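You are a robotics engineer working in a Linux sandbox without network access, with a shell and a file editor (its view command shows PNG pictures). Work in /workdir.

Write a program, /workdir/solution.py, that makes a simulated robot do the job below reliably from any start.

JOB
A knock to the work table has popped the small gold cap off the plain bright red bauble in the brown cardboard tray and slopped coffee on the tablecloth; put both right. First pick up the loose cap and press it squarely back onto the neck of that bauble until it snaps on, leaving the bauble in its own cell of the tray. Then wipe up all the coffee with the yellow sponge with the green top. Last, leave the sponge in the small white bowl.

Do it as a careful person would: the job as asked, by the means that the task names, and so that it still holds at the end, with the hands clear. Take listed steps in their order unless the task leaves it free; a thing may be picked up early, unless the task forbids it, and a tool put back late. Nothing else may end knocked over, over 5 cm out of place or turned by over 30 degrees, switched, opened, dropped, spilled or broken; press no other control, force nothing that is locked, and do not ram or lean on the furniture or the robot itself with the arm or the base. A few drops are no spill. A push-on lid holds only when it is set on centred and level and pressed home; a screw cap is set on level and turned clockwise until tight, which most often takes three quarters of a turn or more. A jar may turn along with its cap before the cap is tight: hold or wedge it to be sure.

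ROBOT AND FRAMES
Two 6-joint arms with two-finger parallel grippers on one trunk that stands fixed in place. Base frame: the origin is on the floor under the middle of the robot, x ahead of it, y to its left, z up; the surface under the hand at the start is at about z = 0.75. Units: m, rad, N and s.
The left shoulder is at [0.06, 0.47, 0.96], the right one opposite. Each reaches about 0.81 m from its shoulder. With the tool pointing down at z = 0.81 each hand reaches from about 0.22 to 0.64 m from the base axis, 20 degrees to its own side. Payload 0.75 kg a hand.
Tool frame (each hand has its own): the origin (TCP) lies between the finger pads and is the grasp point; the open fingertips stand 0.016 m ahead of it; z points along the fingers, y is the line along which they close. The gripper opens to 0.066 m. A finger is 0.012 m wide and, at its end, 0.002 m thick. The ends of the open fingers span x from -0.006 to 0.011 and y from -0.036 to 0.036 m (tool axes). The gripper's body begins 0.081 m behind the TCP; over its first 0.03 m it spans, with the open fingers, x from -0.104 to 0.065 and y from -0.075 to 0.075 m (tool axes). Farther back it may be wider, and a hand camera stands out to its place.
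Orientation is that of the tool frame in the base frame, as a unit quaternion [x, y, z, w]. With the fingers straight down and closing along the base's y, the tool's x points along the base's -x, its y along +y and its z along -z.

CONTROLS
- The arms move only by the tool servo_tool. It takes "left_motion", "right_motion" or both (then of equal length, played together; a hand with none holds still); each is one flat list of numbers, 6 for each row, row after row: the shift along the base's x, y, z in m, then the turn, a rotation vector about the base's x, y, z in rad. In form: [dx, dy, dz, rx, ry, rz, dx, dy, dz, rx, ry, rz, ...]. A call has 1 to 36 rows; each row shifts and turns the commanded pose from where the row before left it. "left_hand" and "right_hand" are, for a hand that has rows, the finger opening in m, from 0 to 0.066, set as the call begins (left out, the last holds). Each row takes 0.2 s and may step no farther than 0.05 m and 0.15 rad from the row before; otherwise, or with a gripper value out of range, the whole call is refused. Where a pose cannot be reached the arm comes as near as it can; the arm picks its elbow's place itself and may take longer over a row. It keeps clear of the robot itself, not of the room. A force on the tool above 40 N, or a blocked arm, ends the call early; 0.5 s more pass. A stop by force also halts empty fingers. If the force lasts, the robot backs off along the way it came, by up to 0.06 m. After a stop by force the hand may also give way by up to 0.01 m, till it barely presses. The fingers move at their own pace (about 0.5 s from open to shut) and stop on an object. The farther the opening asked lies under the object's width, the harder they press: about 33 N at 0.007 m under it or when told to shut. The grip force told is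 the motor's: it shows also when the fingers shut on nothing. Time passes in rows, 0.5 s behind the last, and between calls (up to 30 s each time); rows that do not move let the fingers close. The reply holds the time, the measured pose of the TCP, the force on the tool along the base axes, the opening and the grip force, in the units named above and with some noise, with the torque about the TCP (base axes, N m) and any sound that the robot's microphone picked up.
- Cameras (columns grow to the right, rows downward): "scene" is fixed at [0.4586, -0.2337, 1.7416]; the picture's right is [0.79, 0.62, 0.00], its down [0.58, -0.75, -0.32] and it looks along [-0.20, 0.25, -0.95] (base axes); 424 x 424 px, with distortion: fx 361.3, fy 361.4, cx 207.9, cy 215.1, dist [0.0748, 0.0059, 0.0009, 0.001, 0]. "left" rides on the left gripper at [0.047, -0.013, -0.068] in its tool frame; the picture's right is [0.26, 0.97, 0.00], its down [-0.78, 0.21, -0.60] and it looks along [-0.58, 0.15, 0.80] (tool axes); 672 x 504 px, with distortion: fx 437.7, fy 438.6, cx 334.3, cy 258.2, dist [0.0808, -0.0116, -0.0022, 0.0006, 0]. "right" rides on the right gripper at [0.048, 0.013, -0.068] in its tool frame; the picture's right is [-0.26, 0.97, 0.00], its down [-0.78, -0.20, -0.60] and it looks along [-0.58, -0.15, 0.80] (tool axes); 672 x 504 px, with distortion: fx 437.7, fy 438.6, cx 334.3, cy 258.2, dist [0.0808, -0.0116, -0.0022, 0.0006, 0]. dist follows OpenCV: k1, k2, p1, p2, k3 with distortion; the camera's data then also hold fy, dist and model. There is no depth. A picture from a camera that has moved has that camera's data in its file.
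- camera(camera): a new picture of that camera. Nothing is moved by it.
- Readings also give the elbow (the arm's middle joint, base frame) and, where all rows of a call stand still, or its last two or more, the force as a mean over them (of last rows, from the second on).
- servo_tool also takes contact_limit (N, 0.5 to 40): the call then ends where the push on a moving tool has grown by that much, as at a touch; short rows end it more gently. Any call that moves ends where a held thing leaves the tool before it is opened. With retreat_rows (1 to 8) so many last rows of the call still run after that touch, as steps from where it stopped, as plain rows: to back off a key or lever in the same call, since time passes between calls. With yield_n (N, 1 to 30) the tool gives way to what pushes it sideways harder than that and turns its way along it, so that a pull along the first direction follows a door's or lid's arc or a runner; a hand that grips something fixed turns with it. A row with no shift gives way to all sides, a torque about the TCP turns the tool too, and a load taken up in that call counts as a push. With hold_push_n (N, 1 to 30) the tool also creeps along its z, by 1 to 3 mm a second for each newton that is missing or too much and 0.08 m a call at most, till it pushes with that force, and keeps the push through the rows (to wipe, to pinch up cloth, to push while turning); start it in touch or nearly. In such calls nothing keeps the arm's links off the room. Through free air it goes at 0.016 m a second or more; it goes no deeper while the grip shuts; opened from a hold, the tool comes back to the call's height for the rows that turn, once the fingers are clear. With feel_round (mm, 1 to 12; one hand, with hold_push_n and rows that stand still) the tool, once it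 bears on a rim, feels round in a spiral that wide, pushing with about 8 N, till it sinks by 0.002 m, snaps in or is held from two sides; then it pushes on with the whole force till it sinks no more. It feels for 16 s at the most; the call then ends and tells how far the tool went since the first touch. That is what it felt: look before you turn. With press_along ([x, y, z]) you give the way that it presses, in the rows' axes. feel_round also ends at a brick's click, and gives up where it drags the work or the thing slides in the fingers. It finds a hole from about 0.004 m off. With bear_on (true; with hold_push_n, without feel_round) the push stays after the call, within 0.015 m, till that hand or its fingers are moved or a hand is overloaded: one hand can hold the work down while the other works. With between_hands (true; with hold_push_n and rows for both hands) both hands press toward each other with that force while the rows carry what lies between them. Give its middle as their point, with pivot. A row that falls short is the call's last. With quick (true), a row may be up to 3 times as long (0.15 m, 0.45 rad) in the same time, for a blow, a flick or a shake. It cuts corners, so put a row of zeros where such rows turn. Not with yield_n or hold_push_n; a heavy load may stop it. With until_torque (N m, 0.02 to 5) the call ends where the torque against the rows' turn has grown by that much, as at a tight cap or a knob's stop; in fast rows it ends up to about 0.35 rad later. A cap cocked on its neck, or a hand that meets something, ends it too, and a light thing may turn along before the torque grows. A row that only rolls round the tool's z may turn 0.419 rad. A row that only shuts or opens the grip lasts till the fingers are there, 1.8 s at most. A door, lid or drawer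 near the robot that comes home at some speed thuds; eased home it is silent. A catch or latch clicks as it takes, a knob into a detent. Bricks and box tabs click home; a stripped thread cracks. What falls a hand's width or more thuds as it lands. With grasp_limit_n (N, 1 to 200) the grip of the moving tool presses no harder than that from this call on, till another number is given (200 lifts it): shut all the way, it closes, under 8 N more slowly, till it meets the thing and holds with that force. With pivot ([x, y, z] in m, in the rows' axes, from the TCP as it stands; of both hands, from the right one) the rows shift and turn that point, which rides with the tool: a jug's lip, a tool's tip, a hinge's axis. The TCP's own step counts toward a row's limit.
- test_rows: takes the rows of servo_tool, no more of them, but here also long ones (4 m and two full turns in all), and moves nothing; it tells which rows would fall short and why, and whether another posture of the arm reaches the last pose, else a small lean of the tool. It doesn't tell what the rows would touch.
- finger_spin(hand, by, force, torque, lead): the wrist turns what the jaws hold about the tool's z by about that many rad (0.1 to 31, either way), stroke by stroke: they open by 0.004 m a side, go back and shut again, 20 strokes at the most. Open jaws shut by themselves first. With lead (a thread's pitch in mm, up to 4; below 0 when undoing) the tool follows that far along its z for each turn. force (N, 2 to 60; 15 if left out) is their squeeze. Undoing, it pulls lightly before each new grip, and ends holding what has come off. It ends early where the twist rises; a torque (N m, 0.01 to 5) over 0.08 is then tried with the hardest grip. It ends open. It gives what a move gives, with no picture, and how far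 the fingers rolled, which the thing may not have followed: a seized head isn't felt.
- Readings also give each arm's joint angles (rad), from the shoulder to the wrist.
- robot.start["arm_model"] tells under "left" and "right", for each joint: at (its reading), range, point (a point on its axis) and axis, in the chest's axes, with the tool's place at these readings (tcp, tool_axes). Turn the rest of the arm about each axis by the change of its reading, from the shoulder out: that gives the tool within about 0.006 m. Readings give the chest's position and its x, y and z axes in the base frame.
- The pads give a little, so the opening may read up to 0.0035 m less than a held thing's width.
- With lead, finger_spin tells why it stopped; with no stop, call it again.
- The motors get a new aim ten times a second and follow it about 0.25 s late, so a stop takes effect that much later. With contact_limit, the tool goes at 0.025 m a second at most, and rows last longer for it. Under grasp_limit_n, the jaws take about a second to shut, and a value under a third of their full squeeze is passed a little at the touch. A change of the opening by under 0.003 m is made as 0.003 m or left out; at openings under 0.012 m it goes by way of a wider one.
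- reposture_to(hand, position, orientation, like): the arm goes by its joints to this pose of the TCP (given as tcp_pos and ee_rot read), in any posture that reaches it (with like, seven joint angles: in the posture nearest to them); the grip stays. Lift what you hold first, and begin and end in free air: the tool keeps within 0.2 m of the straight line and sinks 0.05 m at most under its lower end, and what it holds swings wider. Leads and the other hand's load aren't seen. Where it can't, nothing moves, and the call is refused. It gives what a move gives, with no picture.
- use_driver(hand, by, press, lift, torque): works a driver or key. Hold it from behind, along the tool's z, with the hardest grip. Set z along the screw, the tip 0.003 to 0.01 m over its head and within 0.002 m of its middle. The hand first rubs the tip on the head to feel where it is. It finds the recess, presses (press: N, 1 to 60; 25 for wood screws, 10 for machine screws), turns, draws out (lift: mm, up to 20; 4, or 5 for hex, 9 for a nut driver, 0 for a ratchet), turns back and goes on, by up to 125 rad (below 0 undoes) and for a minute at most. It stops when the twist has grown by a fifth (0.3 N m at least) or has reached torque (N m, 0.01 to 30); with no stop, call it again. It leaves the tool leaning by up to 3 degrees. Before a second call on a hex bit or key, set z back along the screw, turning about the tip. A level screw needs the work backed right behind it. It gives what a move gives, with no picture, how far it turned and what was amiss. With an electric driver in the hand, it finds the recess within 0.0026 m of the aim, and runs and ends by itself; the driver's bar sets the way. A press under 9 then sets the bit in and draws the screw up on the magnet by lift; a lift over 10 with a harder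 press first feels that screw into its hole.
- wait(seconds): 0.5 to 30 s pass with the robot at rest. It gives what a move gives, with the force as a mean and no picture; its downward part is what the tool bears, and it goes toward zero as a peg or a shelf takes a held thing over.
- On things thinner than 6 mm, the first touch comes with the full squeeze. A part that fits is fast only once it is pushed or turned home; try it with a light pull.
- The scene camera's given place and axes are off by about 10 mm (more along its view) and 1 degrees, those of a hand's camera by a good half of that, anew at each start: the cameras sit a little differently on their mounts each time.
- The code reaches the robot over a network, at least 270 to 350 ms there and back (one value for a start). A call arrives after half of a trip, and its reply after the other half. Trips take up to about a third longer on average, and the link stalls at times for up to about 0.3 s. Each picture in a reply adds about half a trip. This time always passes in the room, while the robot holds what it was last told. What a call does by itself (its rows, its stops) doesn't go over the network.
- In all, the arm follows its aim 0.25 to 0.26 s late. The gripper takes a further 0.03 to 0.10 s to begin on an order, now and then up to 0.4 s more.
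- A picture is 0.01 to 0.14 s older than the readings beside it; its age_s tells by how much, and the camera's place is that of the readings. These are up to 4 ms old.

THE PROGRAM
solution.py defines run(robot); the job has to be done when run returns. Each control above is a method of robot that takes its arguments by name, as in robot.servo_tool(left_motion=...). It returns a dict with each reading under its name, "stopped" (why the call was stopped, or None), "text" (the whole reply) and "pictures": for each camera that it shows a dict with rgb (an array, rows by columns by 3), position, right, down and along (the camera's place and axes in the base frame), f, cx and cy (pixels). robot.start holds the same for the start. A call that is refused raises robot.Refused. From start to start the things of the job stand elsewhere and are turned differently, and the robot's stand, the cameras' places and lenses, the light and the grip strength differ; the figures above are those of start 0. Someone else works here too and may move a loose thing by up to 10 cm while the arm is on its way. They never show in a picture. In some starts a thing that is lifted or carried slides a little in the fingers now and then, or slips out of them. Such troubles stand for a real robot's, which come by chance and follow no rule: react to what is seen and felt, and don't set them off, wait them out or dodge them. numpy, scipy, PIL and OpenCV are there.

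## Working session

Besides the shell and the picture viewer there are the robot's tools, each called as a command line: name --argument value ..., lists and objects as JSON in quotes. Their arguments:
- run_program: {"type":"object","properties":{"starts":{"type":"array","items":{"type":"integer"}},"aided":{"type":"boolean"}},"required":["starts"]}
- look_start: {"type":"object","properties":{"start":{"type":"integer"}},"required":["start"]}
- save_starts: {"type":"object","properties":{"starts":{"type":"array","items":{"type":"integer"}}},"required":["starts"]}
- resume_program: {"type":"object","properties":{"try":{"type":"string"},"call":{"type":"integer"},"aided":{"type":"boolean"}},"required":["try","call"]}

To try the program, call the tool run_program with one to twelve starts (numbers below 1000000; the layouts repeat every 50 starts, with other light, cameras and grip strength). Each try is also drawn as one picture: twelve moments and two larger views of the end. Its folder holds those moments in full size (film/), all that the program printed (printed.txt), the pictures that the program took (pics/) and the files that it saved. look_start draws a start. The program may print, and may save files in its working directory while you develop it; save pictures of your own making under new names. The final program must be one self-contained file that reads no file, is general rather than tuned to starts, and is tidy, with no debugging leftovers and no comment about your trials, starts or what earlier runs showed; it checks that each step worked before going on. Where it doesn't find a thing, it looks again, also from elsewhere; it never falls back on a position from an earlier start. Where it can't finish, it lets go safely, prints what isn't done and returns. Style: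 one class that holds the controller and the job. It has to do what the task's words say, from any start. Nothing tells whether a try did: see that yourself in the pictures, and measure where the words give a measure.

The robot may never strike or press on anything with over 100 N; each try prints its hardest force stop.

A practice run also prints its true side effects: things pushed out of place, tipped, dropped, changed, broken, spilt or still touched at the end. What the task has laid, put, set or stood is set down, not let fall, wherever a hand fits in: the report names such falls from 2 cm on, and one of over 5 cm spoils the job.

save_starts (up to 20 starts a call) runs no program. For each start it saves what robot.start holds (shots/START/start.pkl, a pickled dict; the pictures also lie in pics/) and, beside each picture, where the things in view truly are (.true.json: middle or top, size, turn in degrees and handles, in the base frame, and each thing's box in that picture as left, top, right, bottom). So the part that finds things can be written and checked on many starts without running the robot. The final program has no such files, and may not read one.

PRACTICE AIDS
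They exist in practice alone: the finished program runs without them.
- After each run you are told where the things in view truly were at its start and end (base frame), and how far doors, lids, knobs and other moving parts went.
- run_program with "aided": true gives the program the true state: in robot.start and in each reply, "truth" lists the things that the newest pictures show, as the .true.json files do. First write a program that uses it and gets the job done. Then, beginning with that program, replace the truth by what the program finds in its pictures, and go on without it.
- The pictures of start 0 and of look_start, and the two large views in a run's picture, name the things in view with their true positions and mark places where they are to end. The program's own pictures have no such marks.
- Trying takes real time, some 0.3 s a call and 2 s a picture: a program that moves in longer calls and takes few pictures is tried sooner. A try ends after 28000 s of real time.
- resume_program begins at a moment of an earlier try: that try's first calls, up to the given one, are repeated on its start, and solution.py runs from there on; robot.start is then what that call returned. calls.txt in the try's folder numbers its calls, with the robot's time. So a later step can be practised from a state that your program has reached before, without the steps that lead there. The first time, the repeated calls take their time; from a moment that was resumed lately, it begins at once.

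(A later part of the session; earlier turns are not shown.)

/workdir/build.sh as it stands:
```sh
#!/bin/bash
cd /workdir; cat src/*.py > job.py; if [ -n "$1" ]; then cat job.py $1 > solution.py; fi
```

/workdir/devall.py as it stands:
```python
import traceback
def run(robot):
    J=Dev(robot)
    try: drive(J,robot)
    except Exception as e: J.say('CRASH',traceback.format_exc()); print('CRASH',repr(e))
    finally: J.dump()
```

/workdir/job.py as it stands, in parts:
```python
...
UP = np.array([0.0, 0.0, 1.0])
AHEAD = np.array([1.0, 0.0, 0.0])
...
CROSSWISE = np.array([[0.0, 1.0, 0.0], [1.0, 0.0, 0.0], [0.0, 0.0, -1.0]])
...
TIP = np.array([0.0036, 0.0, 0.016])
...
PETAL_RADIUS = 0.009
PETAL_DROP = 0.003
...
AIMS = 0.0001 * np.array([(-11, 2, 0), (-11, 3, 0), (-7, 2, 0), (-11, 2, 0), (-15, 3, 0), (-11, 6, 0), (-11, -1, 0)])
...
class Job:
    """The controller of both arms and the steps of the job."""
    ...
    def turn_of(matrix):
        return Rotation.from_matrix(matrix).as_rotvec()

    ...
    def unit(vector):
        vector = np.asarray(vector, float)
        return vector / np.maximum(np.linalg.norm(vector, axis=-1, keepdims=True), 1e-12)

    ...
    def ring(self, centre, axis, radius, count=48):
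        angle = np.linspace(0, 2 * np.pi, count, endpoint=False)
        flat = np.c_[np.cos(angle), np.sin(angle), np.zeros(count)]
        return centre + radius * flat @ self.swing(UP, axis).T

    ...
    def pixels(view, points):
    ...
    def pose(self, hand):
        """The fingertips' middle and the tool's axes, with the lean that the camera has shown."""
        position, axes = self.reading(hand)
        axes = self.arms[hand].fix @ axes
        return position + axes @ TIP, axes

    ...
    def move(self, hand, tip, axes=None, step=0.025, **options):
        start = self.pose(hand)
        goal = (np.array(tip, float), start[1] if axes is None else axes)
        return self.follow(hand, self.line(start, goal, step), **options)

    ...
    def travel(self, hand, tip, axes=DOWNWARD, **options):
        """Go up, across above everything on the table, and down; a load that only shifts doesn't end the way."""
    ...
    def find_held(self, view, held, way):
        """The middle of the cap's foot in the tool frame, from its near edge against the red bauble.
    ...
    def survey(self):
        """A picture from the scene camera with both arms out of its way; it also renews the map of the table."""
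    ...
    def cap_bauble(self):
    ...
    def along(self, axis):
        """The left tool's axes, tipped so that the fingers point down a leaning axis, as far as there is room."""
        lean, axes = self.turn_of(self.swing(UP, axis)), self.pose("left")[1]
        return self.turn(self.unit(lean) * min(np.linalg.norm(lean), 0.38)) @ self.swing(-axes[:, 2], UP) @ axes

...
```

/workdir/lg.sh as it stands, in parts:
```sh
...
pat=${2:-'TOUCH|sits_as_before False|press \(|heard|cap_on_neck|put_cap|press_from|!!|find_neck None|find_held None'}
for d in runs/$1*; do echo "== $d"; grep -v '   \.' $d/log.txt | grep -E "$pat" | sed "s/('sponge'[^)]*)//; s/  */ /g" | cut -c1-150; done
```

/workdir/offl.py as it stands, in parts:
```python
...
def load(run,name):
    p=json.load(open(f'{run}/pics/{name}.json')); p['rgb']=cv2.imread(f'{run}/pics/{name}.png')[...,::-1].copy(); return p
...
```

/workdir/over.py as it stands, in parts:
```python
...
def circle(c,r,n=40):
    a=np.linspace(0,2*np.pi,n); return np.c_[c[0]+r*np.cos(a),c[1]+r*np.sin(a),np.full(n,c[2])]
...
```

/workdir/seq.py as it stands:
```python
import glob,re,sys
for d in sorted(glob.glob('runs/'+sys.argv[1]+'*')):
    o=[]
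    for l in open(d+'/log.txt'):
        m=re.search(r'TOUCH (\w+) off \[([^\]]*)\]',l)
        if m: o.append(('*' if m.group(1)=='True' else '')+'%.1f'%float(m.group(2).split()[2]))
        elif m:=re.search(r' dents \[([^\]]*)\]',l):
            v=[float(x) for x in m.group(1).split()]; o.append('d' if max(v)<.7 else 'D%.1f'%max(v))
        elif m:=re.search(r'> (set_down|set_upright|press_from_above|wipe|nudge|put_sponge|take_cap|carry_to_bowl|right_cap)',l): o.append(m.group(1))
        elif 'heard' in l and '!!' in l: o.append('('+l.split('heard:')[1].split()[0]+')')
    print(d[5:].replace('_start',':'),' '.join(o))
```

```bash
cd /workdir; grep -E "TOUCH|look.*bauble c|take_cap \[|find_vertical" runs/080_start301/log.txt | sed "s/('sponge'[^)]*)//; s/  */ /g; s/'plain ba', //; s/'bauble c', //" | cut -c1-120 | sed -n '30,120p'
```

```text
t351 look 25 left [([0.324, 0.279, 0.786], 2, -90.0), , ([0.324, 0.278, 0.832], 3, -43.0)]
t360 TOUCH False off [ 0.4 -0.6 0.2] aim [-1.4 1.7 35. ] held [-4.4 0. 1.1] F [-9. 7.8 8.9]
t367 look 27 left [([0.324, 0.279, 0.786], 3, -90.0), , ([0.325, 0.278, 0.833], 3, -43.0)]
t370 TOUCH False off [ 0.2 -0.2 0.2] aim [-1. 1.2 35. ] held [-4.4 0. 1.1] F [-3.3 -0.3 11.9]
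t378 look 29 left [([0.324, 0.279, 0.786], 2, -90.0), , ([0.324, 0.278, 0.833], 3, -43.0)]
t386 TOUCH False off [ 0.6 0.4 -0.5] aim [-1. 1.4 35. ] held [-4.4 0. 1.1] F [-2.5 3.1 10.4]
t411 look 31 left [([0.325, 0.279, 0.786], 3, -90.0), , ([0.371, 0.363, 0.759], 0, -43.0)]
t411 find_vertical {up=[ -8. -1. 1000.] doubt=0.003352}
t414 look 32 left [([0.325, 0.279, 0.786], 3, -90.0), , ([0.371, 0.363, 0.759], 0, -43.0)]
t414 find_vertical {up=[-15.7 -0.7 999.9] doubt=0.005458}
t418 look 33 left [([0.325, 0.279, 0.786], 3, -90.0), , ([0.371, 0.363, 0.759], 0, -43.0)]
t433 look 34 left [([0.327, 0.276, 0.786], 1, -105.0), , ([0.371, 0.363, 0.759], 0, -43.0)]
t439 look 35 left [([0.327, 0.276, 0.786], 1, -105.0), , ([0.371, 0.363, 0.759], 0, -43.0)]
t439 find_vertical {up=[ 9.5 -3.7 999.9] doubt=0.003146}
t443 look 36 left [([0.327, 0.276, 0.786], 1, -105.0), , ([0.371, 0.363, 0.759], 0, -43.0)]
t454 look 37 left [([0.327, 0.276, 0.786], 1, -105.0), , ([0.371, 0.363, 0.759], 0, -43.0)]
t470 take_cap [-0.6 0. 1.4]
t480 look 39 left [([0.327, 0.276, 0.786], 1, -105.0), , ([0.329, 0.273, 0.835], 0, -43.0)]
t484 TOUCH False off [ 0.1 0.1 -0.7] aim [-0.5 0.6 35. ] held [-1.8 0. 1.4] F [-7.1 6.8 11.5]
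t492 look 41 left [([0.327, 0.276, 0.786], 1, -105.0), , ([0.327, 0.274, 0.834], 2, -43.0)]
t511 TOUCH False off [ 0.3 -0.2 -0.9] aim [ 0.4 0.2 35. ] held [-2.1 0. 1.4] F [-11.1 7.3 9.2]
t519 look 43 left [([0.327, 0.276, 0.786], 1, -105.0), , ([0.327, 0.274, 0.834], 1, -43.0)]
t528 TOUCH False off [ 0.3 0.7 -0.7] aim [ 0.2 0.4 35. ] held [-2.1 0. 1.4] F [-4.6 3.8 8.6]
t535 look 45 left [([0.327, 0.276, 0.786], 2, -105.0), , ([0.327, 0.274, 0.834], 2, -43.0)]
t538 TOUCH False off [-0.3 0. -0.7] aim [-0.1 0.3 35. ] held [-2.1 0. 1.4] F [-5.4 3.7 9.5]
t546 look 47 left [([0.327, 0.276, 0.786], 2, -105.0), , ([0.328, 0.273, 0.835], 1, -43.0)]
t552 TOUCH False off [-1.4 -0.4 -0.8] aim [ 0.4 0.6 35. ] held [-2.1 0. 1.4] F [-4.7 1. 11.4]
t560 look 49 left [([0.327, 0.275, 0.786], 2, -105.0), , ([0.328, 0.273, 0.834], 2, -43.0)]
t562 TOUCH False off [-1.1 0.3 -0.8] aim [ 0.5 -0.7 35. ] held [-2.1 0. 1.4] F [-6.1 5.6 8.5]
t570 look 51 left [([0.327, 0.275, 0.786], 2, -105.0), , ([0.328, 0.272, 0.834], 2, -43.0)]
t575 TOUCH False off [-0.1 0.2 -1.3] aim [ 0.4 -0.6 35. ] held [-2.1 0. 1.4] F [-6.1 6.8 9.5]
t582 look 53 left [([0.327, 0.276, 0.786], 2, -105.0), , ([0.329, 0.274, 0.835], 2, -43.0)]
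t589 TOUCH False off [-0.7 0.1 -0.9] aim [ 0.3 -0.2 35. ] held [-2.1 0. 1.4] F [-7.5 6.5 8.2]
t597 look 55 left [([0.327, 0.276, 0.786], 2, -105.0), , ([0.327, 0.274, 0.833], 1, -43.0)]
t606 TOUCH False off [ 0.2 0.2 -0.9] aim [ 0.8 -0.2 35. ] held [-2.1 0. 1.4] F [-2.1 1.6 8.9]
t614 look 57 left [([0.327, 0.276, 0.786], 2, -105.0), , ([0.328, 0.273, 0.834], 2, -43.0)]
t624 TOUCH False off [-1.3 0. -0.7] aim [ 0.5 -0.3 35. ] held [-2.1 0. 1.4] F [-1.6 3.3 8. ]
t632 look 59 left [([0.327, 0.275, 0.786], 2, -105.0), , ([0.326, 0.274, 0.834], 2, -42.0)]
t639 TOUCH False off [-0.3 0.3 -0.9] aim [ 0.1 -0.6 35. ] held [-2.1 0. 1.4] F [-7.8 5.5 11.7]
t647 look 61 left [([0.327, 0.276, 0.786], 2, -105.0), , ([0.328, 0.272, 0.834], 1, -43.0)]
t655 TOUCH False off [-0.6 0. -0.6] aim [ 0.7 0.2 35. ] held [-2.1 0. 1.4] F [-6.7 3.7 10.7]
t678 look 62 left [([0.327, 0.275, 0.786], 2, -105.0), , ([0.368, 0.362, 0.759], 0, -42.0)]
t678 find_vertical {up=[ 15.9 3.5 999.9] doubt=0.003279}
t682 look 63 left [([0.327, 0.275, 0.786], 2, -105.0), , ([0.368, 0.362, 0.759], 0, -42.0)]
t682 find_vertical {up=[-17.4 0.4 999.8] doubt=0.00559}
t684 look 64 left [([0.327, 0.275, 0.786], 2, -105.0), , ([0.368, 0.362, 0.759], 0, -42.0)]
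t700 look 65 left [([0.328, 0.283, 0.786], 13, -105.0), , ([0.368, 0.362, 0.759], 0, -42.0)]
t718 look 66 left [([0.33, 0.279, 0.786], 2, -104.0), , ([0.368, 0.362, 0.759], 0, -42.0)]
t747 look 67 left [([0.331, 0.283, 0.786], 6, -104.0), , ([0.368, 0.362, 0.759], 0, -42.0)]
t768 look 68 left [([0.33, 0.281, 0.786], 0, -104.0), , ([0.368, 0.362, 0.759], 0, -42.0)]
t768 find_vertical {up=[ 15.4 -9.5 999.8] doubt=0.003119}
t772 look 69 left [([0.33, 0.281, 0.786], 0, -104.0), , ([0.368, 0.362, 0.759], 0, -42.0)]
t784 look 70 left [([0.33, 0.281, 0.786], 0, -104.0), , ([0.368, 0.362, 0.759], 0, -42.0)]
t800 take_cap [-0.1 0. 1. ]
t809 look 72 left [([0.33, 0.281, 0.786], 0, -104.0), , ([0.333, 0.279, 0.834], 1, -42.0)]
t826 TOUCH False off [ 0.2 -0.3 -0.3] aim [-0.5 -0.4 35. ] held [-1.3 0. 1. ] F [-9.4 7.3 11.4]
t834 look 74 left [([0.331, 0.281, 0.786], 0, -104.0), , ([0.33, 0.279, 0.833], 2, -43.0)]
t845 TOUCH False off [-0.2 0.3 -0.1] aim [-0.3 -0.1 35. ] held [-1.6 0. 1. ] F [-6.7 4.1 11.9]
t852 look 76 left [([0.33, 0.281, 0.786], 0, -104.0), , ([0.33, 0.279, 0.833], 2, -42.0)]
t863 TOUCH False off [-0.4 -0.2 -0.1] aim [-0.3 -0. 35. ] held [-1.6 0. 1. ] F [-7.7 5.7 11.6]
t871 look 78 left [([0.33, 0.281, 0.786], 1, -104.0), , ([0.331, 0.279, 0.833], 2, -43.0)]
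t878 TOUCH False off [-0.3 0.1 -0.2] aim [ 0.1 -0.1 35. ] held [-1.6 0. 1. ] F [-6.1 4.2 11.3]
t886 look 80 left [([0.331, 0.281, 0.786], 1, -104.0), , ([0.33, 0.279, 0.834], 2, -43.0)]
t896 TOUCH False off [-0.1 0.1 -0.3] aim [ 0.1 -0.2 35. ] held [-1.6 0. 1. ] F [-7. 6. 10.5]
t905 look 82 left [([0.331, 0.281, 0.786], 2, -104.0), , ([0.33, 0.28, 0.832], 1, -43.0)]
t924 TOUCH False off [0.3 0.7 0. ] aim [-0. 0.4 35. ] held [-1.5 0. 1. ] F [-2.1 4. 10.6]
t932 look 84 left [([0.331, 0.282, 0.786], 2, -104.0), , ([0.33, 0.28, 0.833], 1, -42.0)]
t939 TOUCH False off [-0.1 -0.3 0.1] aim [ 0.6 0.8 35. ] held [-1.5 0. 1. ] F [-3.3 1.5 10.2]
t947 look 86 left [([0.331, 0.282, 0.786], 2, -104.0), , ([0.33, 0.281, 0.833], 1, -42.0)]
t958 TOUCH False off [-0.4 0.9 -0.3] aim [ 0.8 0.1 34.9] held [-1.5 0. 1. ] F [-9.4 7.7 9.7]
t965 look 88 left [([0.331, 0.282, 0.786], 3, -104.0), , ([0.332, 0.281, 0.833], 1, -43.0)]
t976 TOUCH False off [ 0.2 0. -0. ] aim [ 1.1 1.1 34.9] held [-1.5 0. 1. ] F [-5.7 5.8 12.6]
t1001 look 90 left [([0.331, 0.283, 0.786], 4, -104.0), , ([0.369, 0.362, 0.759], 0, -43.0)]
t1001 find_vertical {up=[ 18.4 -0.9 999.8] doubt=0.003436}
t1005 look 91 left [([0.331, 0.283, 0.786], 4, -104.0), , ([0.369, 0.362, 0.759], 0, -43.0)]
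t1005 find_vertical {up=[-28. -1.5 999.6] doubt=0.004941}
t1008 look 92 left [([0.331, 0.283, 0.786], 4, -104.0), , ([0.369, 0.362, 0.759], 0, -43.0)]
t1014 look 93 left [([0.331, 0.283, 0.786], 4, -104.0), , ([0.369, 0.362, 0.759], 0, -43.0)]
t1014 find_vertical {up=[ 21.3 -5.5 999.8] doubt=0.003059}
t1018 look 94 left [([0.331, 0.283, 0.786], 4, -104.0), , ([0.369, 0.362, 0.759], 0, -43.0)]
t1030 look 95 left [([0.331, 0.283, 0.786], 4, -104.0), , ([0.369, 0.362, 0.759], 0, -43.0)]
t1045 take_cap [-0.3 0. 1.5]
t1074 TOUCH False off [ 2.9 -2.8 4.2] aim [ 1. -1. 34.9] held [-5.8 0. 1.5] F [-7.9 4.9 23.4]
t1096 look 98 left [([0.315, 0.283, 0.786], 15, -103.0), , ([0.364, 0.36, 0.759], 0, -43.0)]
t1096 find_vertical {up=[ 8.7 -3.7 1000. ] doubt=0.005094}
t1100 look 99 left [([0.315, 0.283, 0.786], 15, -103.0), , ([0.364, 0.36, 0.759], 0, -43.0)]
t1100 find_vertical {up=[ 19.7 0.3 999.8] doubt=0.00482}
t1103 look 100 left [([0.315, 0.283, 0.786], 15, -103.0), , ([0.364, 0.36, 0.759], 0, -43.0)]
t1128 look 101 left [([0.315, 0.279, 0.786], 9, -104.0), , ([0.364, 0.36, 0.759], 0, -43.0)]
t1157 look 102 left [([0.321, 0.283, 0.786], 4, -104.0), , ([0.364, 0.36, 0.759], 0, -43.0)]
t1182 look 103 left [([0.324, 0.283, 0.786], 7, -104.0), , ([0.364, 0.36, 0.759], 0, -43.0)]
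```

```bash
cd /workdir; cat > t_bias.py <<'E'
import re,sys,glob,numpy as np
np.set_printoptions(precision=2,suppress=True)
def arr(s): return np.array([float(x) for x in s.replace(',',' ').split()])
for d in sorted(sum((glob.glob('runs/'+a+'*') for a in sys.argv[1:]),[])):
    try: L=open(d+'/log.txt').read().split('\n')
    except: continue
    rows=[];tip=None;hov=None
    for l in L:
        if m:=re.search(r'\. l \[([^\]]*)\]',l): tip=arr(m.group(1))
        if 'look' in l and (b:=re.search(r"'plain ba', \[([^\]]*)\], (\d+)",l)) and (c:=re.search(r"'bauble c', \[([^\]]*)\], (\d+), ([-\d.]+)",l)):
            cc=arr(c.group(1))*1e3
            if 828<cc[2]<840 and int(c.group(2))<6: hov=(tip,cc-arr(b.group(1))*1e3,float(c.group(3)))
        if (m:=re.search(r'TOUCH (\w+) off \[([^\]]*)\] aim \[([^\]]*)\] held \[([^\]]*)\]',l)) and hov:
            off,aim,held=(arr(m.group(i)) for i in (2,3,4))
            rel=hov[0]-tip+off+aim
            rows.append(np.r_[(hov[1]-rel)[:2],hov[2],held[0]]); hov=None
    if rows: rows=np.array(rows); print(d[5:],len(rows),'true-read',rows[:,:2].mean(0),'sd',rows[:,:2].std(0),'yaw',rows[:,2].mean().round(),'held',rows[:,3].mean().round(1))
E
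python t_bias.py 080 079 022 036 054 056 057 061 023
```

```text
079_start300 2 true-read [-0.25  0.2 ] sd [0.15 0.4 ] yaw -89.0 held -1.5
080_start301 71 true-read [-0.71 -0.76] sd [0.64 0.45] yaw -43.0 held -3.2
```

```bash
cd /workdir; cat > devq.py <<'E'
def drive(J,robot):
    J.cap_bauble(); print('snapped',J.snapped)
E
cat devbase.py devall.py devq.py > dev.py; ./build.sh dev.py
```

```text
(no output)
```

run_program --starts '[301,351,300,309]' --aided true

```text
start 301: the program ran to its end; ended at 108 s after 50 calls; force stops 0; side effects: sponge was laid on the spill, not wiped over it; picture: runs/083_start301/film.png
truly, at the start (base frame, m): plain bauble middle [0.324, 0.278, 0.786], turned -90.0 degrees; sponge middle [0.263, -0.196, 0.766]; weighing bowl middle [0.414, -0.275, 0.774], turned -98.0 degrees; bauble cap middle [0.324, 0.134, 0.823], turned -90.0 degrees; bauble cap middle [0.324, 0.206, 0.823], turned -90.0 degrees; bauble cap middle [0.396, 0.134, 0.823], turned -90.0 degrees; bauble cap middle [0.396, 0.206, 0.823], turned -90.0 degrees; bauble cap middle [0.324, 0.062, 0.823], turned -90.0 degrees; plain bauble middle [0.324, 0.134, 0.786], turned -90.0 degrees; plain bauble middle [0.324, 0.206, 0.786], turned -90.0 degrees; bauble cap middle [0.396, 0.278, 0.823], turned -90.0 degrees; plain bauble middle [0.396, 0.134, 0.786], turned -90.0 degrees; plain bauble middle [0.396, 0.206, 0.786], turned -90.0 degrees; plain bauble middle [0.324, 0.062, 0.786], turned -90.0 degrees; bauble tray middle [0.36, 0.17, 0.764], turned -90.0 degrees; plain bauble middle [0.396, 0.278, 0.786], turned -90.0 degrees
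truly, at the end (base frame, m): plain bauble middle [0.322, 0.279, 0.786], turned -90.0 degrees; sponge middle [0.263, -0.196, 0.766]; weighing bowl middle [0.414, -0.275, 0.774], turned -98.0 degrees; bauble cap middle [0.319, 0.279, 0.823], turned -90.0 degrees; bauble cap middle [0.324, 0.206, 0.823], turned -90.0 degrees; bauble cap middle [0.396, 0.278, 0.823], turned -90.0 degrees; bauble cap middle [0.396, 0.206, 0.823], turned -90.0 degrees; plain bauble middle [0.324, 0.206, 0.786], turned -90.0 degrees; plain bauble middle [0.396, 0.278, 0.786], turned -90.0 degrees; plain bauble middle [0.396, 0.206, 0.786], turned -90.0 degrees; bauble cap middle [0.324, 0.134, 0.823], turned -90.0 degrees; bauble tray middle [0.36, 0.17, 0.764], turned -90.0 degrees; bauble cap middle [0.396, 0.134, 0.823], turned -90.0 degrees; plain bauble middle [0.324, 0.134, 0.786], turned -90.0 degrees; plain bauble middle [0.396, 0.134, 0.786], turned -90.0 degrees; clear acrylic blank middle [0.495, 0.235, 0.751], turned -90.0 degrees
truly, parts that move: kitchen scale tare button slides from 0 (shut) to 2 (open) mm: -0 at the start, -0 to -0 on the way, -0 at the end; engraver switch slides from 0 (shut) to 14 (open) mm: 0 at the start, 0 to 0 on the way, 0 at the end; start key slides from 0 (shut) to 2 (open) mm: -0 at the start, -0 to -0 on the way, -0 at the end; cash box lid turns from 0 (shut) to 105 (open) degrees: -0 at the start, -0 to -0 on the way, -0 at the end; turntable switch slides from 0 (shut) to 14 (open) mm: 0 at the start, 0 to 0 on the way, 0 at the end
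snapped True

start 351: the program ran to its end; ended at 104 s after 48 calls; force stops 0; side effects: sponge was laid on the spill, not wiped over it; picture: runs/083_start351/film.png
truly, at the start (base frame, m): plain bauble middle [0.324, 0.278, 0.786], turned -90.0 degrees; sponge middle [0.263, -0.196, 0.766]; weighing bowl middle [0.414, -0.275, 0.774], turned -98.0 degrees; kitchen scale tare button middle [0.489, -0.155, 0.769], slid to -0.0 (shut 0.0, open 0.002); bauble cap middle [0.324, 0.134, 0.823], turned -90.0 degrees; bauble cap middle [0.324, 0.062, 0.823], turned -90.0 degrees; bauble cap middle [0.324, 0.206, 0.823], turned -90.0 degrees; kitchen scale middle [0.575, -0.1, 0.759], turned -90.0 degrees; transfer sheet middle [0.52, -0.28, 0.751], its own corners [[0.475, -0.235, 0.75], [0.475, -0.325, 0.75], [0.565, -0.325, 0.75], [0.565, -0.235, 0.75]], 100% lying open; bauble cap middle [0.396, 0.134, 0.823], turned -90.0 degrees; plain bauble middle [0.324, 0.062, 0.786], turned -90.0 degrees; bauble cap middle [0.396, 0.206, 0.823], turned -90.0 degrees; plain bauble middle [0.324, 0.134, 0.786], turned -90.0 degrees; plain bauble middle [0.324, 0.206, 0.786], turned -90.0 degrees; bauble cap middle [0.24, 0.02, 0.759], turned -90.0 degrees; plain bauble middle [0.396, 0.134, 0.786], turned -90.0 degrees
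truly, at the end (base frame, m): plain bauble middle [0.324, 0.278, 0.786], turned -90.0 degrees; sponge middle [0.263, -0.196, 0.766]; weighing bowl middle [0.414, -0.275, 0.774], turned -98.0 degrees; bauble cap middle [0.324, 0.279, 0.823], turned -110.0 degrees; bauble cap middle [0.324, 0.206, 0.823], turned -90.0 degrees; bauble cap middle [0.396, 0.278, 0.823], turned -90.0 degrees; plain bauble middle [0.324, 0.206, 0.786], turned -90.0 degrees; plain bauble middle [0.396, 0.278, 0.786], turned -90.0 degrees; plain bauble middle [0.396, 0.206, 0.786], turned -90.0 degrees; bauble cap middle [0.324, 0.134, 0.823], turned -90.0 degrees; bauble tray middle [0.36, 0.17, 0.764], turned -90.0 degrees; plain bauble middle [0.324, 0.134, 0.786], turned -90.0 degrees; bauble cap middle [0.396, 0.134, 0.823], turned -90.0 degrees; plain bauble middle [0.396, 0.134, 0.786], turned -90.0 degrees; clear acrylic blank middle [0.495, 0.235, 0.751], turned -90.0 degrees; bauble cap middle [0.324, 0.062, 0.823], turned -90.0 degrees
truly, parts that move: kitchen scale tare button slides from 0 (shut) to 2 (open) mm: -0 at the start, -0 to -0 on the way, -0 at the end; turntable switch slides from 0 (shut) to 14 (open) mm: 0 at the start, 0 to 0 on the way, 0 at the end; engraver switch slides from 0 (shut) to 14 (open) mm: 0 at the start, 0 to 0 on the way, 0 at the end; start key slides from 0 (shut) to 2 (open) mm: -0 at the start, -0 to -0 on the way, -0 at the end; cash box lid turns from 0 (shut) to 105 (open) degrees: -0 at the start, -0 to -0 on the way, -0 at the end
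snapped True

start 300: the program ran to its end; ended at 108 s after 51 calls; force stops 0; side effects: sponge was laid on the spill, not wiped over it; picture: runs/083_start300/film.png
truly, at the start (base frame, m): plain bauble middle [0.424, 0.328, 0.786], turned -90.0 degrees; sponge middle [0.34, -0.234, 0.766]; weighing bowl middle [0.496, -0.226, 0.774], turned 166.0 degrees; bauble cap middle [0.424, 0.256, 0.823], turned -90.0 degrees; bauble cap middle [0.424, 0.184, 0.823], turned -90.0 degrees; bauble cap middle [0.496, 0.256, 0.823], turned -90.0 degrees; bauble cap middle [0.496, 0.328, 0.823], turned -90.0 degrees; bauble cap middle [0.496, 0.184, 0.823], turned -90.0 degrees; plain bauble middle [0.424, 0.256, 0.786], turned -90.0 degrees; plain bauble middle [0.424, 0.184, 0.786], turned -90.0 degrees; bauble cap middle [0.424, 0.112, 0.823], turned -90.0 degrees; plain bauble middle [0.496, 0.256, 0.786], turned -90.0 degrees; plain bauble middle [0.496, 0.328, 0.786], turned -90.0 degrees; plain bauble middle [0.496, 0.184, 0.786], turned -90.0 degrees; bauble tray middle [0.46, 0.22, 0.764], turned -90.0 degrees; plain bauble middle [0.424, 0.112, 0.786], turned -90.0 degrees
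truly, at the end (base frame, m): plain bauble middle [0.423, 0.328, 0.786], turned -90.0 degrees; sponge middle [0.34, -0.234, 0.766]; weighing bowl middle [0.496, -0.226, 0.774], turned 166.0 degrees; bauble cap middle [0.421, 0.328, 0.823], turned -117.0 degrees; bauble cap middle [0.424, 0.256, 0.823], turned -90.0 degrees; bauble cap middle [0.496, 0.328, 0.823], turned -90.0 degrees; plain bauble middle [0.424, 0.256, 0.786], turned -90.0 degrees; bauble cap middle [0.496, 0.256, 0.823], turned -90.0 degrees; plain bauble middle [0.496, 0.328, 0.786], turned -90.0 degrees; plain bauble middle [0.496, 0.256, 0.786], turned -90.0 degrees; bauble cap middle [0.424, 0.184, 0.823], turned -90.0 degrees; bauble tray middle [0.46, 0.22, 0.764], turned -90.0 degrees; plain bauble middle [0.424, 0.184, 0.786], turned -90.0 degrees; bauble cap middle [0.496, 0.184, 0.823], turned -90.0 degrees; plain bauble middle [0.496, 0.184, 0.786], turned -90.0 degrees; clear acrylic blank middle [0.595, 0.285, 0.751], turned -90.0 degrees
truly, parts that move: kitchen scale tare button slides from 0 (shut) to 2 (open) mm: -0 at the start, -0 to -0 on the way, -0 at the end; turntable switch slides from 0 (shut) to 14 (open) mm: 0 at the start, 0 to 0 on the way, 0 at the end
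snapped True

start 309: the program ran to its end; ended at 98 s after 46 calls; force stops 0; side effects: sponge was laid on the spill, not wiped over it; picture: runs/083_start309/film.png
truly, at the start (base frame, m): plain bauble middle [0.374, 0.328, 0.786], turned -90.0 degrees; sponge middle [0.297, -0.223, 0.766]; weighing bowl middle [0.456, -0.22, 0.774], turned 32.0 degrees; bauble cap middle [0.374, 0.256, 0.823], turned -90.0 degrees; bauble cap middle [0.446, 0.256, 0.823], turned -90.0 degrees; bauble cap middle [0.374, 0.184, 0.823], turned -90.0 degrees; bauble cap middle [0.446, 0.184, 0.823], turned -90.0 degrees; bauble cap middle [0.446, 0.328, 0.823], turned -90.0 degrees; plain bauble middle [0.374, 0.256, 0.786], turned -90.0 degrees; plain bauble middle [0.446, 0.256, 0.786], turned -90.0 degrees; bauble cap middle [0.374, 0.112, 0.823], turned -90.0 degrees; plain bauble middle [0.374, 0.184, 0.786], turned -90.0 degrees; plain bauble middle [0.446, 0.184, 0.786], turned -90.0 degrees; engraver switch middle [0.634, 0.337, 0.95], slid to 0.0 (shut 0.0, open 0.014); plain bauble middle [0.446, 0.328, 0.786], turned -90.0 degrees; bauble tray middle [0.41, 0.22, 0.764], turned -90.0 degrees
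truly, at the end (base frame, m): plain bauble middle [0.373, 0.328, 0.786], turned -90.0 degrees; sponge middle [0.297, -0.223, 0.766]; weighing bowl middle [0.456, -0.22, 0.774], turned 32.0 degrees; bauble cap middle [0.372, 0.327, 0.823], turned -89.0 degrees; bauble cap middle [0.374, 0.256, 0.823], turned -90.0 degrees; bauble cap middle [0.446, 0.328, 0.823], turned -90.0 degrees; bauble cap middle [0.446, 0.256, 0.823], turned -90.0 degrees; plain bauble middle [0.374, 0.256, 0.786], turned -90.0 degrees; plain bauble middle [0.446, 0.328, 0.786], turned -90.0 degrees; plain bauble middle [0.446, 0.256, 0.786], turned -90.0 degrees; bauble cap middle [0.374, 0.184, 0.823], turned -90.0 degrees; bauble tray middle [0.41, 0.22, 0.764], turned -90.0 degrees; bauble cap middle [0.446, 0.184, 0.823], turned -90.0 degrees; plain bauble middle [0.374, 0.184, 0.786], turned -90.0 degrees; plain bauble middle [0.446, 0.184, 0.786], turned -90.0 degrees; clear acrylic blank middle [0.545, 0.285, 0.751], turned -90.0 degrees
truly, parts that move: engraver switch slides from 0 (shut) to 14 (open) mm: 0 at the start, 0 to 0 on the way, 0 at the end; kitchen scale tare button slides from 0 (shut) to 2 (open) mm: -0 at the start, -0 to -0 on the way, -0 at the end; turntable switch slides from 0 (shut) to 14 (open) mm: 0 at the start, 0 to 0 on the way, 0 at the end
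snapped True
```

```bash
cd /workdir; python seq.py 083; python t_bias.py 083; grep -hE "take_cap \[|find_held|find_lie" runs/083*/log.txt | cut -c1-70; for d in runs/083*; do grep -B1 'take_cap \[' $d/log.txt | head -1| cut -c1-100; done; python - <<'E'
import pickle,numpy as np,glob
from job import *
import job
np.set_printoptions(precision=2,suppress=True)
for d in sorted(glob.glob('runs/083*301')):
    V=pickle.load(open(d+'/views.pkl','rb'))
    for c,t,v in V:
        if c=='left': print(round(t),round(v.opening*1e3,1),(v.eye-v.tcp)@v.tool*1e3)
E
```

```text
083:300 take_cap *-2.9 (snap)
083:301 take_cap *-3.4 (snap)
083:309 take_cap *-3.2 (snap)
083:351 take_cap *-3.6 (snap)
083_start300 1 true-read [0.5 0.1] sd [0. 0.] yaw -117.0 held -0.8
083_start301 1 true-read [ 0.8 -0.9] sd [0. 0.] yaw -90.0 held -0.4
083_start309 1 true-read [ 1.2 -0.6] sd [0. 0.] yaw -90.0 held -0.5
083_start351 1 true-read [ 0.9 -0.1] sd [0. 0.] yaw -110.0 held -0.4
t62 take_cap [ 0.2 -0.   1.7]
t72 find_held [-0.8 -0.   1.7]
t60 take_cap [-0.1 -0.   0.6]
t71 find_held [-0.4 -0.   0.6]
t57 take_cap [-0.  -0.   1.2]
t68 find_held [-0.5 -0.   1.2]
t68 take_cap [0.  0.  1.6]
t79 find_held [-0.4  0.   1.6]
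t62    . l [339.3  71.8 753.7] F [ 2.7 -1.4  0.5] w 14.6 g 32 q [55 42 83  0 55 55]  
t60    . l [235.3  14.2 750.4] F [ 2.6 -6.5  0.2] w 14.9 g 33 q [69 42 85 -1 53 69]  
t57    . l [289.   69.5 752. ] F [-1.5  3.  -0.2] w 14.7 g 33 q [61 38 92 -3 50 63]  
t68    . l [235.   13.  751.4] F [ 1.9 -7.4 -0.3] w 14.8 g 34 q [69 41 85 -2 51 70]  
17 66.0 [ 47.4  -15.59 -61.33]
20 66.0 [ 47.4  -15.59 -61.33]
23 66.0 [ 47.4  -15.59 -61.33]
37 66.0 [ 47.75 -14.82 -61.11]
41 40.0 [ 47.8  -14.67 -61.14]
53 40.0 [ 47.8  -14.67 -61.14]
68 14.9 [ 47.8  -14.67 -61.14]
71 14.9 [ 47.8  -14.67 -61.14]
104 29.8 [ 47.8  -14.67 -61.14]
107 29.8 [ 47.8  -14.67 -61.14]
```

```bash
cd /workdir; cat > t_hv.py <<'E'
import pickle,numpy as np,glob,sys
from job import *
np.set_printoptions(precision=2,suppress=True)
J=Job.__new__(Job); ims=[]
for d,z in (('079_start300',.6),('083_start300',1.7),('083_start301',.6)):
    V=pickle.load(open('runs/'+d+'/views.pkl','rb'))
    for c,t,v in V:
        if c=='left' and .012<v.opening<.018 and v.tcp[2]<.85:
            h=J.find_held(v,np.array([0,0,z/1e3]),AHEAD); print(d,round(t),h*1e3,(v.eye-v.tcp)@v.tool*1e3,J.turn_of(v.tool.T@v.axes),v.tcp*1e3)
            a=np.linspace(-1,1,15); P=J.pixels(v,v.tcp+(TIP+h+PETAL_DROP*UP+PETAL_RADIUS*np.c_[np.cos(a),np.sin(a),0*a])@v.tool.T)
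            x,y=P[7].astype(int); im=cv2.resize(v.rgb[y-110:y+40,x-75:x+75].copy(),None,fx=3,fy=3,interpolation=cv2.INTER_CUBIC)
            for p in P: cv2.circle(im,tuple(((p-[x-75,y-110]+.5)*3).astype(int).tolist()),2,(0,255,0),-1)
            ims.append(im); break
cv2.imwrite('tmp/a.png',np.hstack(ims)[...,::-1])
E
python t_hv.py
```

```text
079_start300 242 [-1.44  0.    0.6 ] [ 49.89 -19.5  -67.62] [-0.54 -0.42  1.25] [427.13 328.03 842.75]
083_start300 72 [-0.82  0.    1.7 ] [ 49.89 -19.52 -67.67] [-0.54 -0.42  1.25] [429.63 326.81 840.35]
083_start301 71 [-0.41  0.    0.6 ] [ 47.8  -14.67 -61.14] [-0.54 -0.42  1.26] [328.93 271.52 841.03]
```

View /workdir/tmp/a.png

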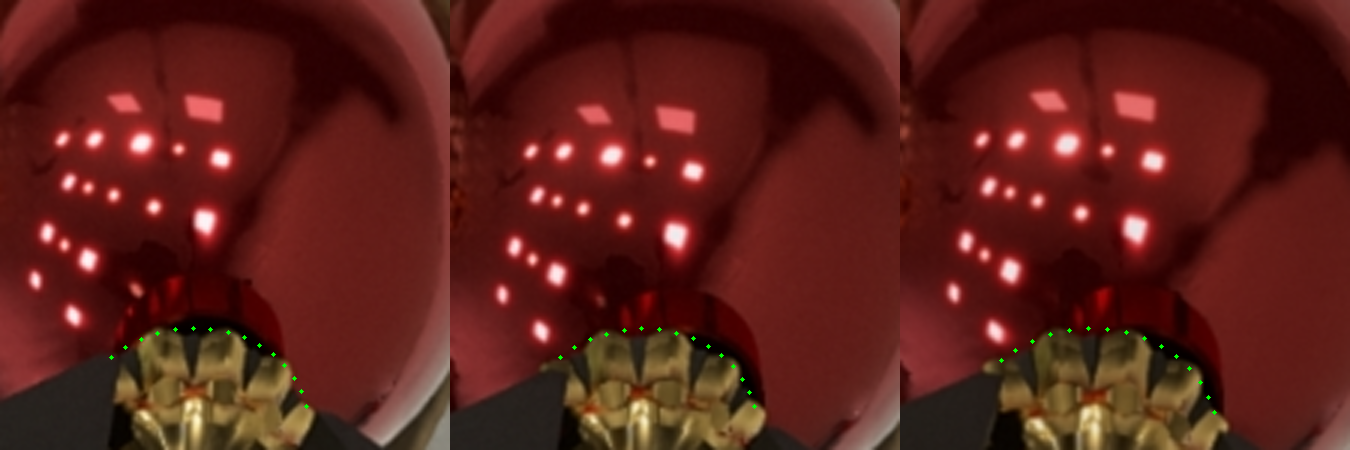

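```bash
cd /workdir; sed -n '/TOUCH True/,$p' runs/080_start301/log.txt | sed "s/('sponge'[^)]*)//; s/  */ /g; s/'plain ba', //; s/'bauble c', //" | grep -v find_vert | cut -c1-110 | head -75
```

```text
t2387 TOUCH True off [-2.1 2.4 -3.9] aim [ 1.4 1. 34.9] held [-4. 0. 1.2] F [-5.8 3.1 7.2]
t2387 > press (left [ 0. 0. 6000.])
t2388 . l [314.8 273.9 815.9] F [ 3. -2.3 10.9] w 14.5 g 33 q [ 37 11 124 1 46 34] 
t2388 press True
t2388 > press (left [ 0. 0. 10000.])
t2389 . l [314.1 274.4 815.2] F [ 4.1 -3. 13. ] w 14.5 g 33 q [ 37 11 124 1 46 34] 
t2389 press True
t2389 > press (left [0. 0. 0.])
t2391 . l [313.3 274.6 815.9] F [ 2.4 -1.3 -1.7] w 14.5 g 33 q [ 37 11 124 1 47 34] 
t2391 press True
t2392 . l [314.4 273.8 815.8] F [ 2.2 -2.9 -3.1] w 30.4 g 0 q [ 37 11 124 1 46 34] 
t2392 set_cap_on True
t2395 . l [323.6 269.9 864.1] F [-1.9 1.4 -1.6] w 30.4 g 0 q [ 38 4 121 -2 52 37] 
t2400 . l [322.3 270.6 878.5] F [-6.2 7.1 1.8] w 30.4 g 0 q [ 39 6 116 -3 61 -49] 
t2400 look 221 left [([0.324, 0.277, 0.786], 9, -107.0), , ([0.318, 0.278, 0.824], 9, -53.0)]
t2403 . l [326.1 266.2 871.8] F [-0.4 0.8 2.9] w 30.4 g 0 q [ 38 6 118 0 57 -52] 
t2403 look 222 left [([0.324, 0.277, 0.786], 9, -107.0), , ([0.318, 0.278, 0.824], 9, -53.0)]
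t2406 . l [311.9 278.5 859.3] F [ 5.8 -3.7 2.4] w 30.4 g 0 q [ 37 -2 131 1 42 -54] 
t2406 look 223 left [([0.324, 0.277, 0.786], 9, -107.0), , ([0.318, 0.278, 0.824], 9, -53.0)]
t2406 cap_on_neck [-171. 63.6 983.2]
t2406 > press_from_above ([-171. 63.6 983.2])
t2409 . l [311.1 278.8 847.9] F [ 1.6 -1. -4.6] w 24.4 g 0 q [ 40 1 130 -4 41 -49] 
t2412 . l [315.8 276.5 838.8] F [ 6.8 -6.9 -1.3] w 24.4 g 0 q [ 39 3 130 -4 39 -49] 
t2414 . l [315.6 277.8 838.4] F [ 3.2 -1.9 -1.5] w 24.4 g 0 q [ 39 3 130 -4 39 -49] 
t2416 . l [314.6 277.4 837.8] F [-0.4 -2.5 -2.5] w 24.4 g 0 q [ 39 3 130 -4 39 -49] 
t2418 . l [314.8 277.1 837.4] F [ 2.5 -2. -1.6] w 24.4 g 0 q [ 39 3 130 -4 39 -49] 
t2420 . l [316.4 276.4 840.7] F [-2. 1.8 -2.6] w 24.4 g 0 q [ 39 3 130 -4 39 -49] 
t2422 . l [316. 276.4 838.3] F [ 8.1 -6.6 -0.8] w 24.4 g 0 q [ 39 3 130 -4 39 -49] 
t2424 . l [316. 276.4 838.5] F [ 5.7 -6. 0.1] w 24.4 g 0 q [ 39 3 130 -4 39 -49] 
t2426 . l [314.3 278. 836.8] F [-1.1 0.7 -5. ] w 24.4 g 0 q [ 39 3 131 -4 39 -49] 
t2429 . l [306.1 286.5 833.4] F [-3.2 2.7 -5. ] w 24.4 g 0 q [ 39 5 128 -4 46 -49] 
t2431 . l [300.6 294.7 836.6] F [-5.2 4.1 -5.3] w 24.4 g 0 q [ 39 7 125 -5 53 -49] 
t2434 . l [295.9 303.5 838.2] F [-5.4 5.9 -4.3] w 24.4 g 0 q [ 39 9 122 -6 60 -48] 
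t2436 . l [296.7 302.7 838.7] F [-7.4 4.8 -4.8] w 9.0 g 0 q [ 39 9 122 -6 60 -48] 
t2437 . l [290.9 313.9 835.7] F [-10.2 7.8 0.7] w 9.0 g 0 q [ 39 13 119 -7 66 -47] 
t2437 > press (left [0. 0. 0.])
t2439 . l [292.9 319. 850.2] F [-7.6 6.1 -4.7] w 9.0 g 0 q [ 39 13 117 -8 72 -46] 
t2439 press True
t2441 . l [297.1 323.1 868.6] F [-7.2 4.6 -2.1] w 9.0 g 0 q [ 39 13 113 -9 78 -44] 
t2443 . l [297.5 322.8 868.7] F [-5.2 4.2 -1.1] w 24.0 g 0 q [ 39 13 113 -9 78 -44] 
t2447 . l [324.2 279.2 874.7] F [-3.8 1.9 -2.2] w 24.0 g 0 q [ 37 5 118 -1 59 -50] 
t2449 . l [326. 274.5 891.5] F [ 5.7 -4.5 3.1] w 24.0 g 0 q [ 37 3 117 0 61 -53] 
t2449 look 224 left [([0.324, 0.277, 0.786], 9, -107.0), , ([0.318, 0.278, 0.824], 9, -53.0)]
t2452 . l [323.5 275.4 869.7] F [-0.7 1.2 -5.1] w 24.0 g 0 q [ 37 5 119 0 58 -53] 
t2452 look 225 left [([0.324, 0.277, 0.786], 9, -107.0), , ([0.318, 0.278, 0.824], 9, -53.0)]
t2456 . l [312.7 278.1 876. ] F [ 4.1 -2.5 1. ] w 24.0 g 0 q [ 39 -3 129 -3 45 -49] 
t2456 look 226 left [([0.324, 0.277, 0.786], 9, -107.0), , ([0.318, 0.278, 0.824], 9, -53.0)]
t2456 cap_on_neck [-171. 63.6 983.2]
t2456 > press_from_above ([-171. 63.6 983.2])
t2459 . l [311.4 279.3 851.3] F [-0.2 1. -2.6] w 24.0 g 0 q [ 40 0 130 -5 41 -48] 
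t2461 . l [313.7 276.8 840. ] F [-2.7 -0.3 -5. ] w 24.0 g 0 q [ 40 2 130 -5 39 -48] 
t2463 . l [312.9 277.6 837.1] F [ 0.9 -0.2 -2.3] w 24.0 g 0 q [ 40 3 130 -5 40 -48] 
t2465 . l [313.9 277. 838. ] F [ 0.6 0.1 -1.8] w 24.0 g 0 q [ 40 3 130 -5 39 -48] 
t2467 . l [313.5 277.1 837.1] F [ 3.9 -2.1 -2.5] w 24.0 g 0 q [ 40 3 130 -5 39 -48] 
t2469 . l [315.4 276.9 839.5] F [ 0.7 0.2 -2.5] w 24.0 g 0 q [ 40 3 130 -5 39 -48] 
t2471 . l [313.6 277.3 838. ] F [ 0.6 0.6 -2.2] w 24.0 g 0 q [ 40 3 130 -5 40 -48] 
t2473 . l [312. 278.5 836.6] F [ 0.4 1.3 -4.1] w 24.0 g 0 q [ 40 3 131 -4 39 -48] 
t2476 . l [313.6 277.9 837.2] F [ 0.4 0.6 -3.4] w 24.0 g 0 q [ 40 3 130 -5 39 -48] 
t2478 . l [305.8 286. 834. ] F [-6.1 4.5 -7.1] w 24.0 g 0 q [ 40 5 128 -5 47 -49] 
t2481 . l [300. 294. 836.] F [-3.5 4. -3.8] w 24.0 g 0 q [ 40 7 125 -5 53 -49] 
t2483 . l [294.9 302.3 837.4] F [-4.9 4. -6. ] w 24.0 g 0 q [ 40 10 122 -6 60 -48] 
t2485 . l [295.5 302. 837.8] F [ 0.1 -0.9 -4.2] w 7.9 g 0 q [ 40 10 122 -6 60 -48] 
t2486 . l [290.6 312.4 836.2] F [-9.9 9.2 0.8] w 7.9 g 0 q [ 40 13 119 -7 66 -47] 
t2486 > press (left [0. 0. 0.])
t2488 . l [292.9 316.8 852.1] F [-9.1 6.6 -3. ] w 7.9 g 0 q [ 40 13 116 -8 72 -46] 
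t2488 press True
t2490 . l [297.5 319.9 870.4] F [-3.1 3.2 -2.2] w 7.9 g 0 q [ 40 13 113 -9 78 -45] 
t2492 . l [297.6 319.8 870.5] F [-2.9 2.3 -1.2] w 23.8 g 0 q [ 40 13 113 -9 78 -45] 
t2496 . l [322.8 278. 874. ] F [ 0.4 -1.7 -4.7] w 23.8 g 0 q [ 37 5 118 -1 59 -51] 
t2498 . l [323.1 276.2 890. ] F [-3.4 1.1 -2.7] w 23.8 g 0 q [ 37 3 117 0 61 -53] 
t2498 look 227 left [([0.324, 0.277, 0.786], 9, -107.0), , ([0.318, 0.278, 0.824], 9, -53.0)]
t2501 . l [322.1 276.9 870. ] F [-4. 4. -4.7] w 23.8 g 0 q [ 37 5 119 0 58 -53] 
t2501 look 228 left [([0.324, 0.277, 0.786], 9, -107.0), , ([0.318, 0.278, 0.824], 9, -53.0)]
t2504 . l [311.4 278.6 874.3] F [-0.6 1. -0.9] w 23.8 g 0 q [ 39 -4 129 -3 45 -49] 
t2504 look 229 left [([0.324, 0.277, 0.786], 9, -107.0), , ([0.318, 0.278, 0.824], 9, -53.0)]
```

```bash
cd /workdir
grep -n "joints allow" -r runs/0[0-3]*/printed.txt runs/*/log.txt 2>/dev/null | head -3 | cut -c1-400; cat > devq.py <<'E'
def drive(J,robot):
    h='left'; ball=np.array([.324,.278,.784]); J.survey(); J.travel(h,ball+.09*UP); J.move(h,ball+.09*UP,CROSSWISE)
    for ax in ((0,0,1),(-.171,.064,.983),(-.25,.0,.97),(0,.25,.97),(0,-.25,.97),(.25,0,.97)):
        axis=J.unit(ax); axes=J.along(axis); top=ball+.046*axis
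        J.move(h,top+.03*axis,axes,left_hand=.024); J.move(h,top,axes)
        print(ax,(J.pose(h)[0]-top)*1e3,np.round(np.array(J.now['left_joint angles'])*57.3),[l[:250] for l in J.now['text'].split('\n') if not l.startswith(('left_','right_','chest','time_s'))])
        J.move(h,ball+.09*UP,CROSSWISE)
E
cat devbase.py devall.py devq.py > dev.py; ./build.sh dev.py
```

```text
runs/004_start3/printed.txt:20:right joints allow a turn about the tool's z of: [3.142, -2.793]
runs/004_start3/printed.txt:23:dict_keys(['stopped', 'text', 'time_s', 'left_tcp_pos', 'left_ee_rot', 'left_force', 'left_ft_torque', 'left_grip_width', 'left_grip_force', 'left_joint angles', 'left_elbow', 'right_tcp_pos', 'right_ee_rot', 'right_force', 'right_ft_torque', 'right_grip_width', 'right_grip_force', 'right_joint angles', 'right_elbow', "right joints allow a turn about the tool's z of"
runs/027_start7/log.txt:2:t126    . r [ 430.1 -302.5  830.8] F [-3.3 -0.9 -0.3] w 31.4 g 10 q [ 23  21 104   3  54  -3] right joints allow a turn about the tool's z of: [2.967, -2.967] 
```

run_program --starts '[301]' --aided true

```text
start 301: the program ran to its end; ended at 65 s after 23 calls; force stops 0; side effects: sponge was laid on the spill, not wiped over it; picture: runs/084_start301/film.png
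truly, at the start (base frame, m): plain bauble middle [0.324, 0.278, 0.786], turned -90.0 degrees; sponge middle [0.263, -0.196, 0.766]; weighing bowl middle [0.414, -0.275, 0.774], turned -98.0 degrees; bauble cap middle [0.324, 0.134, 0.823], turned -90.0 degrees; bauble cap middle [0.324, 0.206, 0.823], turned -90.0 degrees; bauble cap middle [0.396, 0.134, 0.823], turned -90.0 degrees; bauble cap middle [0.396, 0.206, 0.823], turned -90.0 degrees; bauble cap middle [0.324, 0.062, 0.823], turned -90.0 degrees; plain bauble middle [0.324, 0.134, 0.786], turned -90.0 degrees; plain bauble middle [0.324, 0.206, 0.786], turned -90.0 degrees; bauble cap middle [0.396, 0.278, 0.823], turned -90.0 degrees; plain bauble middle [0.396, 0.134, 0.786], turned -90.0 degrees; plain bauble middle [0.396, 0.206, 0.786], turned -90.0 degrees; plain bauble middle [0.324, 0.062, 0.786], turned -90.0 degrees; bauble tray middle [0.36, 0.17, 0.764], turned -90.0 degrees; plain bauble middle [0.396, 0.278, 0.786], turned -90.0 degrees
truly, at the end (base frame, m): plain bauble middle [0.324, 0.278, 0.786], turned -90.0 degrees; sponge middle [0.263, -0.196, 0.766]; weighing bowl middle [0.414, -0.275, 0.774], turned -98.0 degrees; bauble cap middle [0.396, 0.278, 0.823], turned -90.0 degrees; bauble cap middle [0.324, 0.206, 0.823], turned -90.0 degrees; bauble cap middle [0.396, 0.206, 0.823], turned -90.0 degrees; plain bauble middle [0.396, 0.278, 0.786], turned -90.0 degrees; plain bauble middle [0.324, 0.206, 0.786], turned -90.0 degrees; plain bauble middle [0.396, 0.206, 0.786], turned -90.0 degrees; bauble cap middle [0.324, 0.134, 0.823], turned -90.0 degrees; bauble cap middle [0.396, 0.134, 0.823], turned -90.0 degrees; bauble tray middle [0.36, 0.17, 0.764], turned -90.0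 degrees; plain bauble middle [0.324, 0.134, 0.786], turned -90.0 degrees; plain bauble middle [0.396, 0.134, 0.786], turned -90.0 degrees; clear acrylic blank middle [0.495, 0.235, 0.751], turned -90.0 degrees; bauble cap middle [0.324, 0.062, 0.823], turned -90.0 degrees
truly, parts that move: kitchen scale tare button slides from 0 (shut) to 2 (open) mm: -0 at the start, -0 to -0 on the way, -0 at the end; engraver switch slides from 0 (shut) to 14 (open) mm: 0 at the start, 0 to 0 on the way, 0 at the end; start key slides from 0 (shut) to 2 (open) mm: -0 at the start, -0 to -0 on the way, -0 at the end; cash box lid turns from 0 (shut) to 105 (open) degrees: -0 at the start, -0 to -0 on the way, -0 at the end
(0, 0, 1) [-0.3 -1.   1.6] [ 37.   9.   0. 123.   0.  48. -54.] ["left joints allow a turn about the tool's z of: [2.094, -4.014]"]
(-0.171, 0.064, 0.983) [-1.9  0.7 -0.5] [ 39.   3.   0. 134.  -5.  34. -47.] ["left joints allow a turn about the tool's z of: [2.269, -3.84]"]
(-0.25, 0.0, 0.97) [-2.8  0.5 -0.7] [ 45.   3.   0. 135. -17.  34. -31.] ["left joints allow a turn about the tool's z of: [2.443, -3.491]"]
(0, 0.25, 0.97) [-1.  -0.1 -0.8] [ 26.   5.   0. 131.  20.  40. -78.] ["left joints allow a turn about the tool's z of: [1.571, -4.363]"]
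(0, -0.25, 0.97) [-0.  -1.2  1.3] [ 45.  16.   0. 114. -12.  60. -39.] ["left joints allow a turn about the tool's z of: [2.269, -3.665]"]
(0.25, 0, 0.97) [1.4 0.7 0.4] [ 30.  18.   0. 111.   8.  64. -64.] ["left joints allow a turn about the tool's z of: [1.92, -4.189]"]
```

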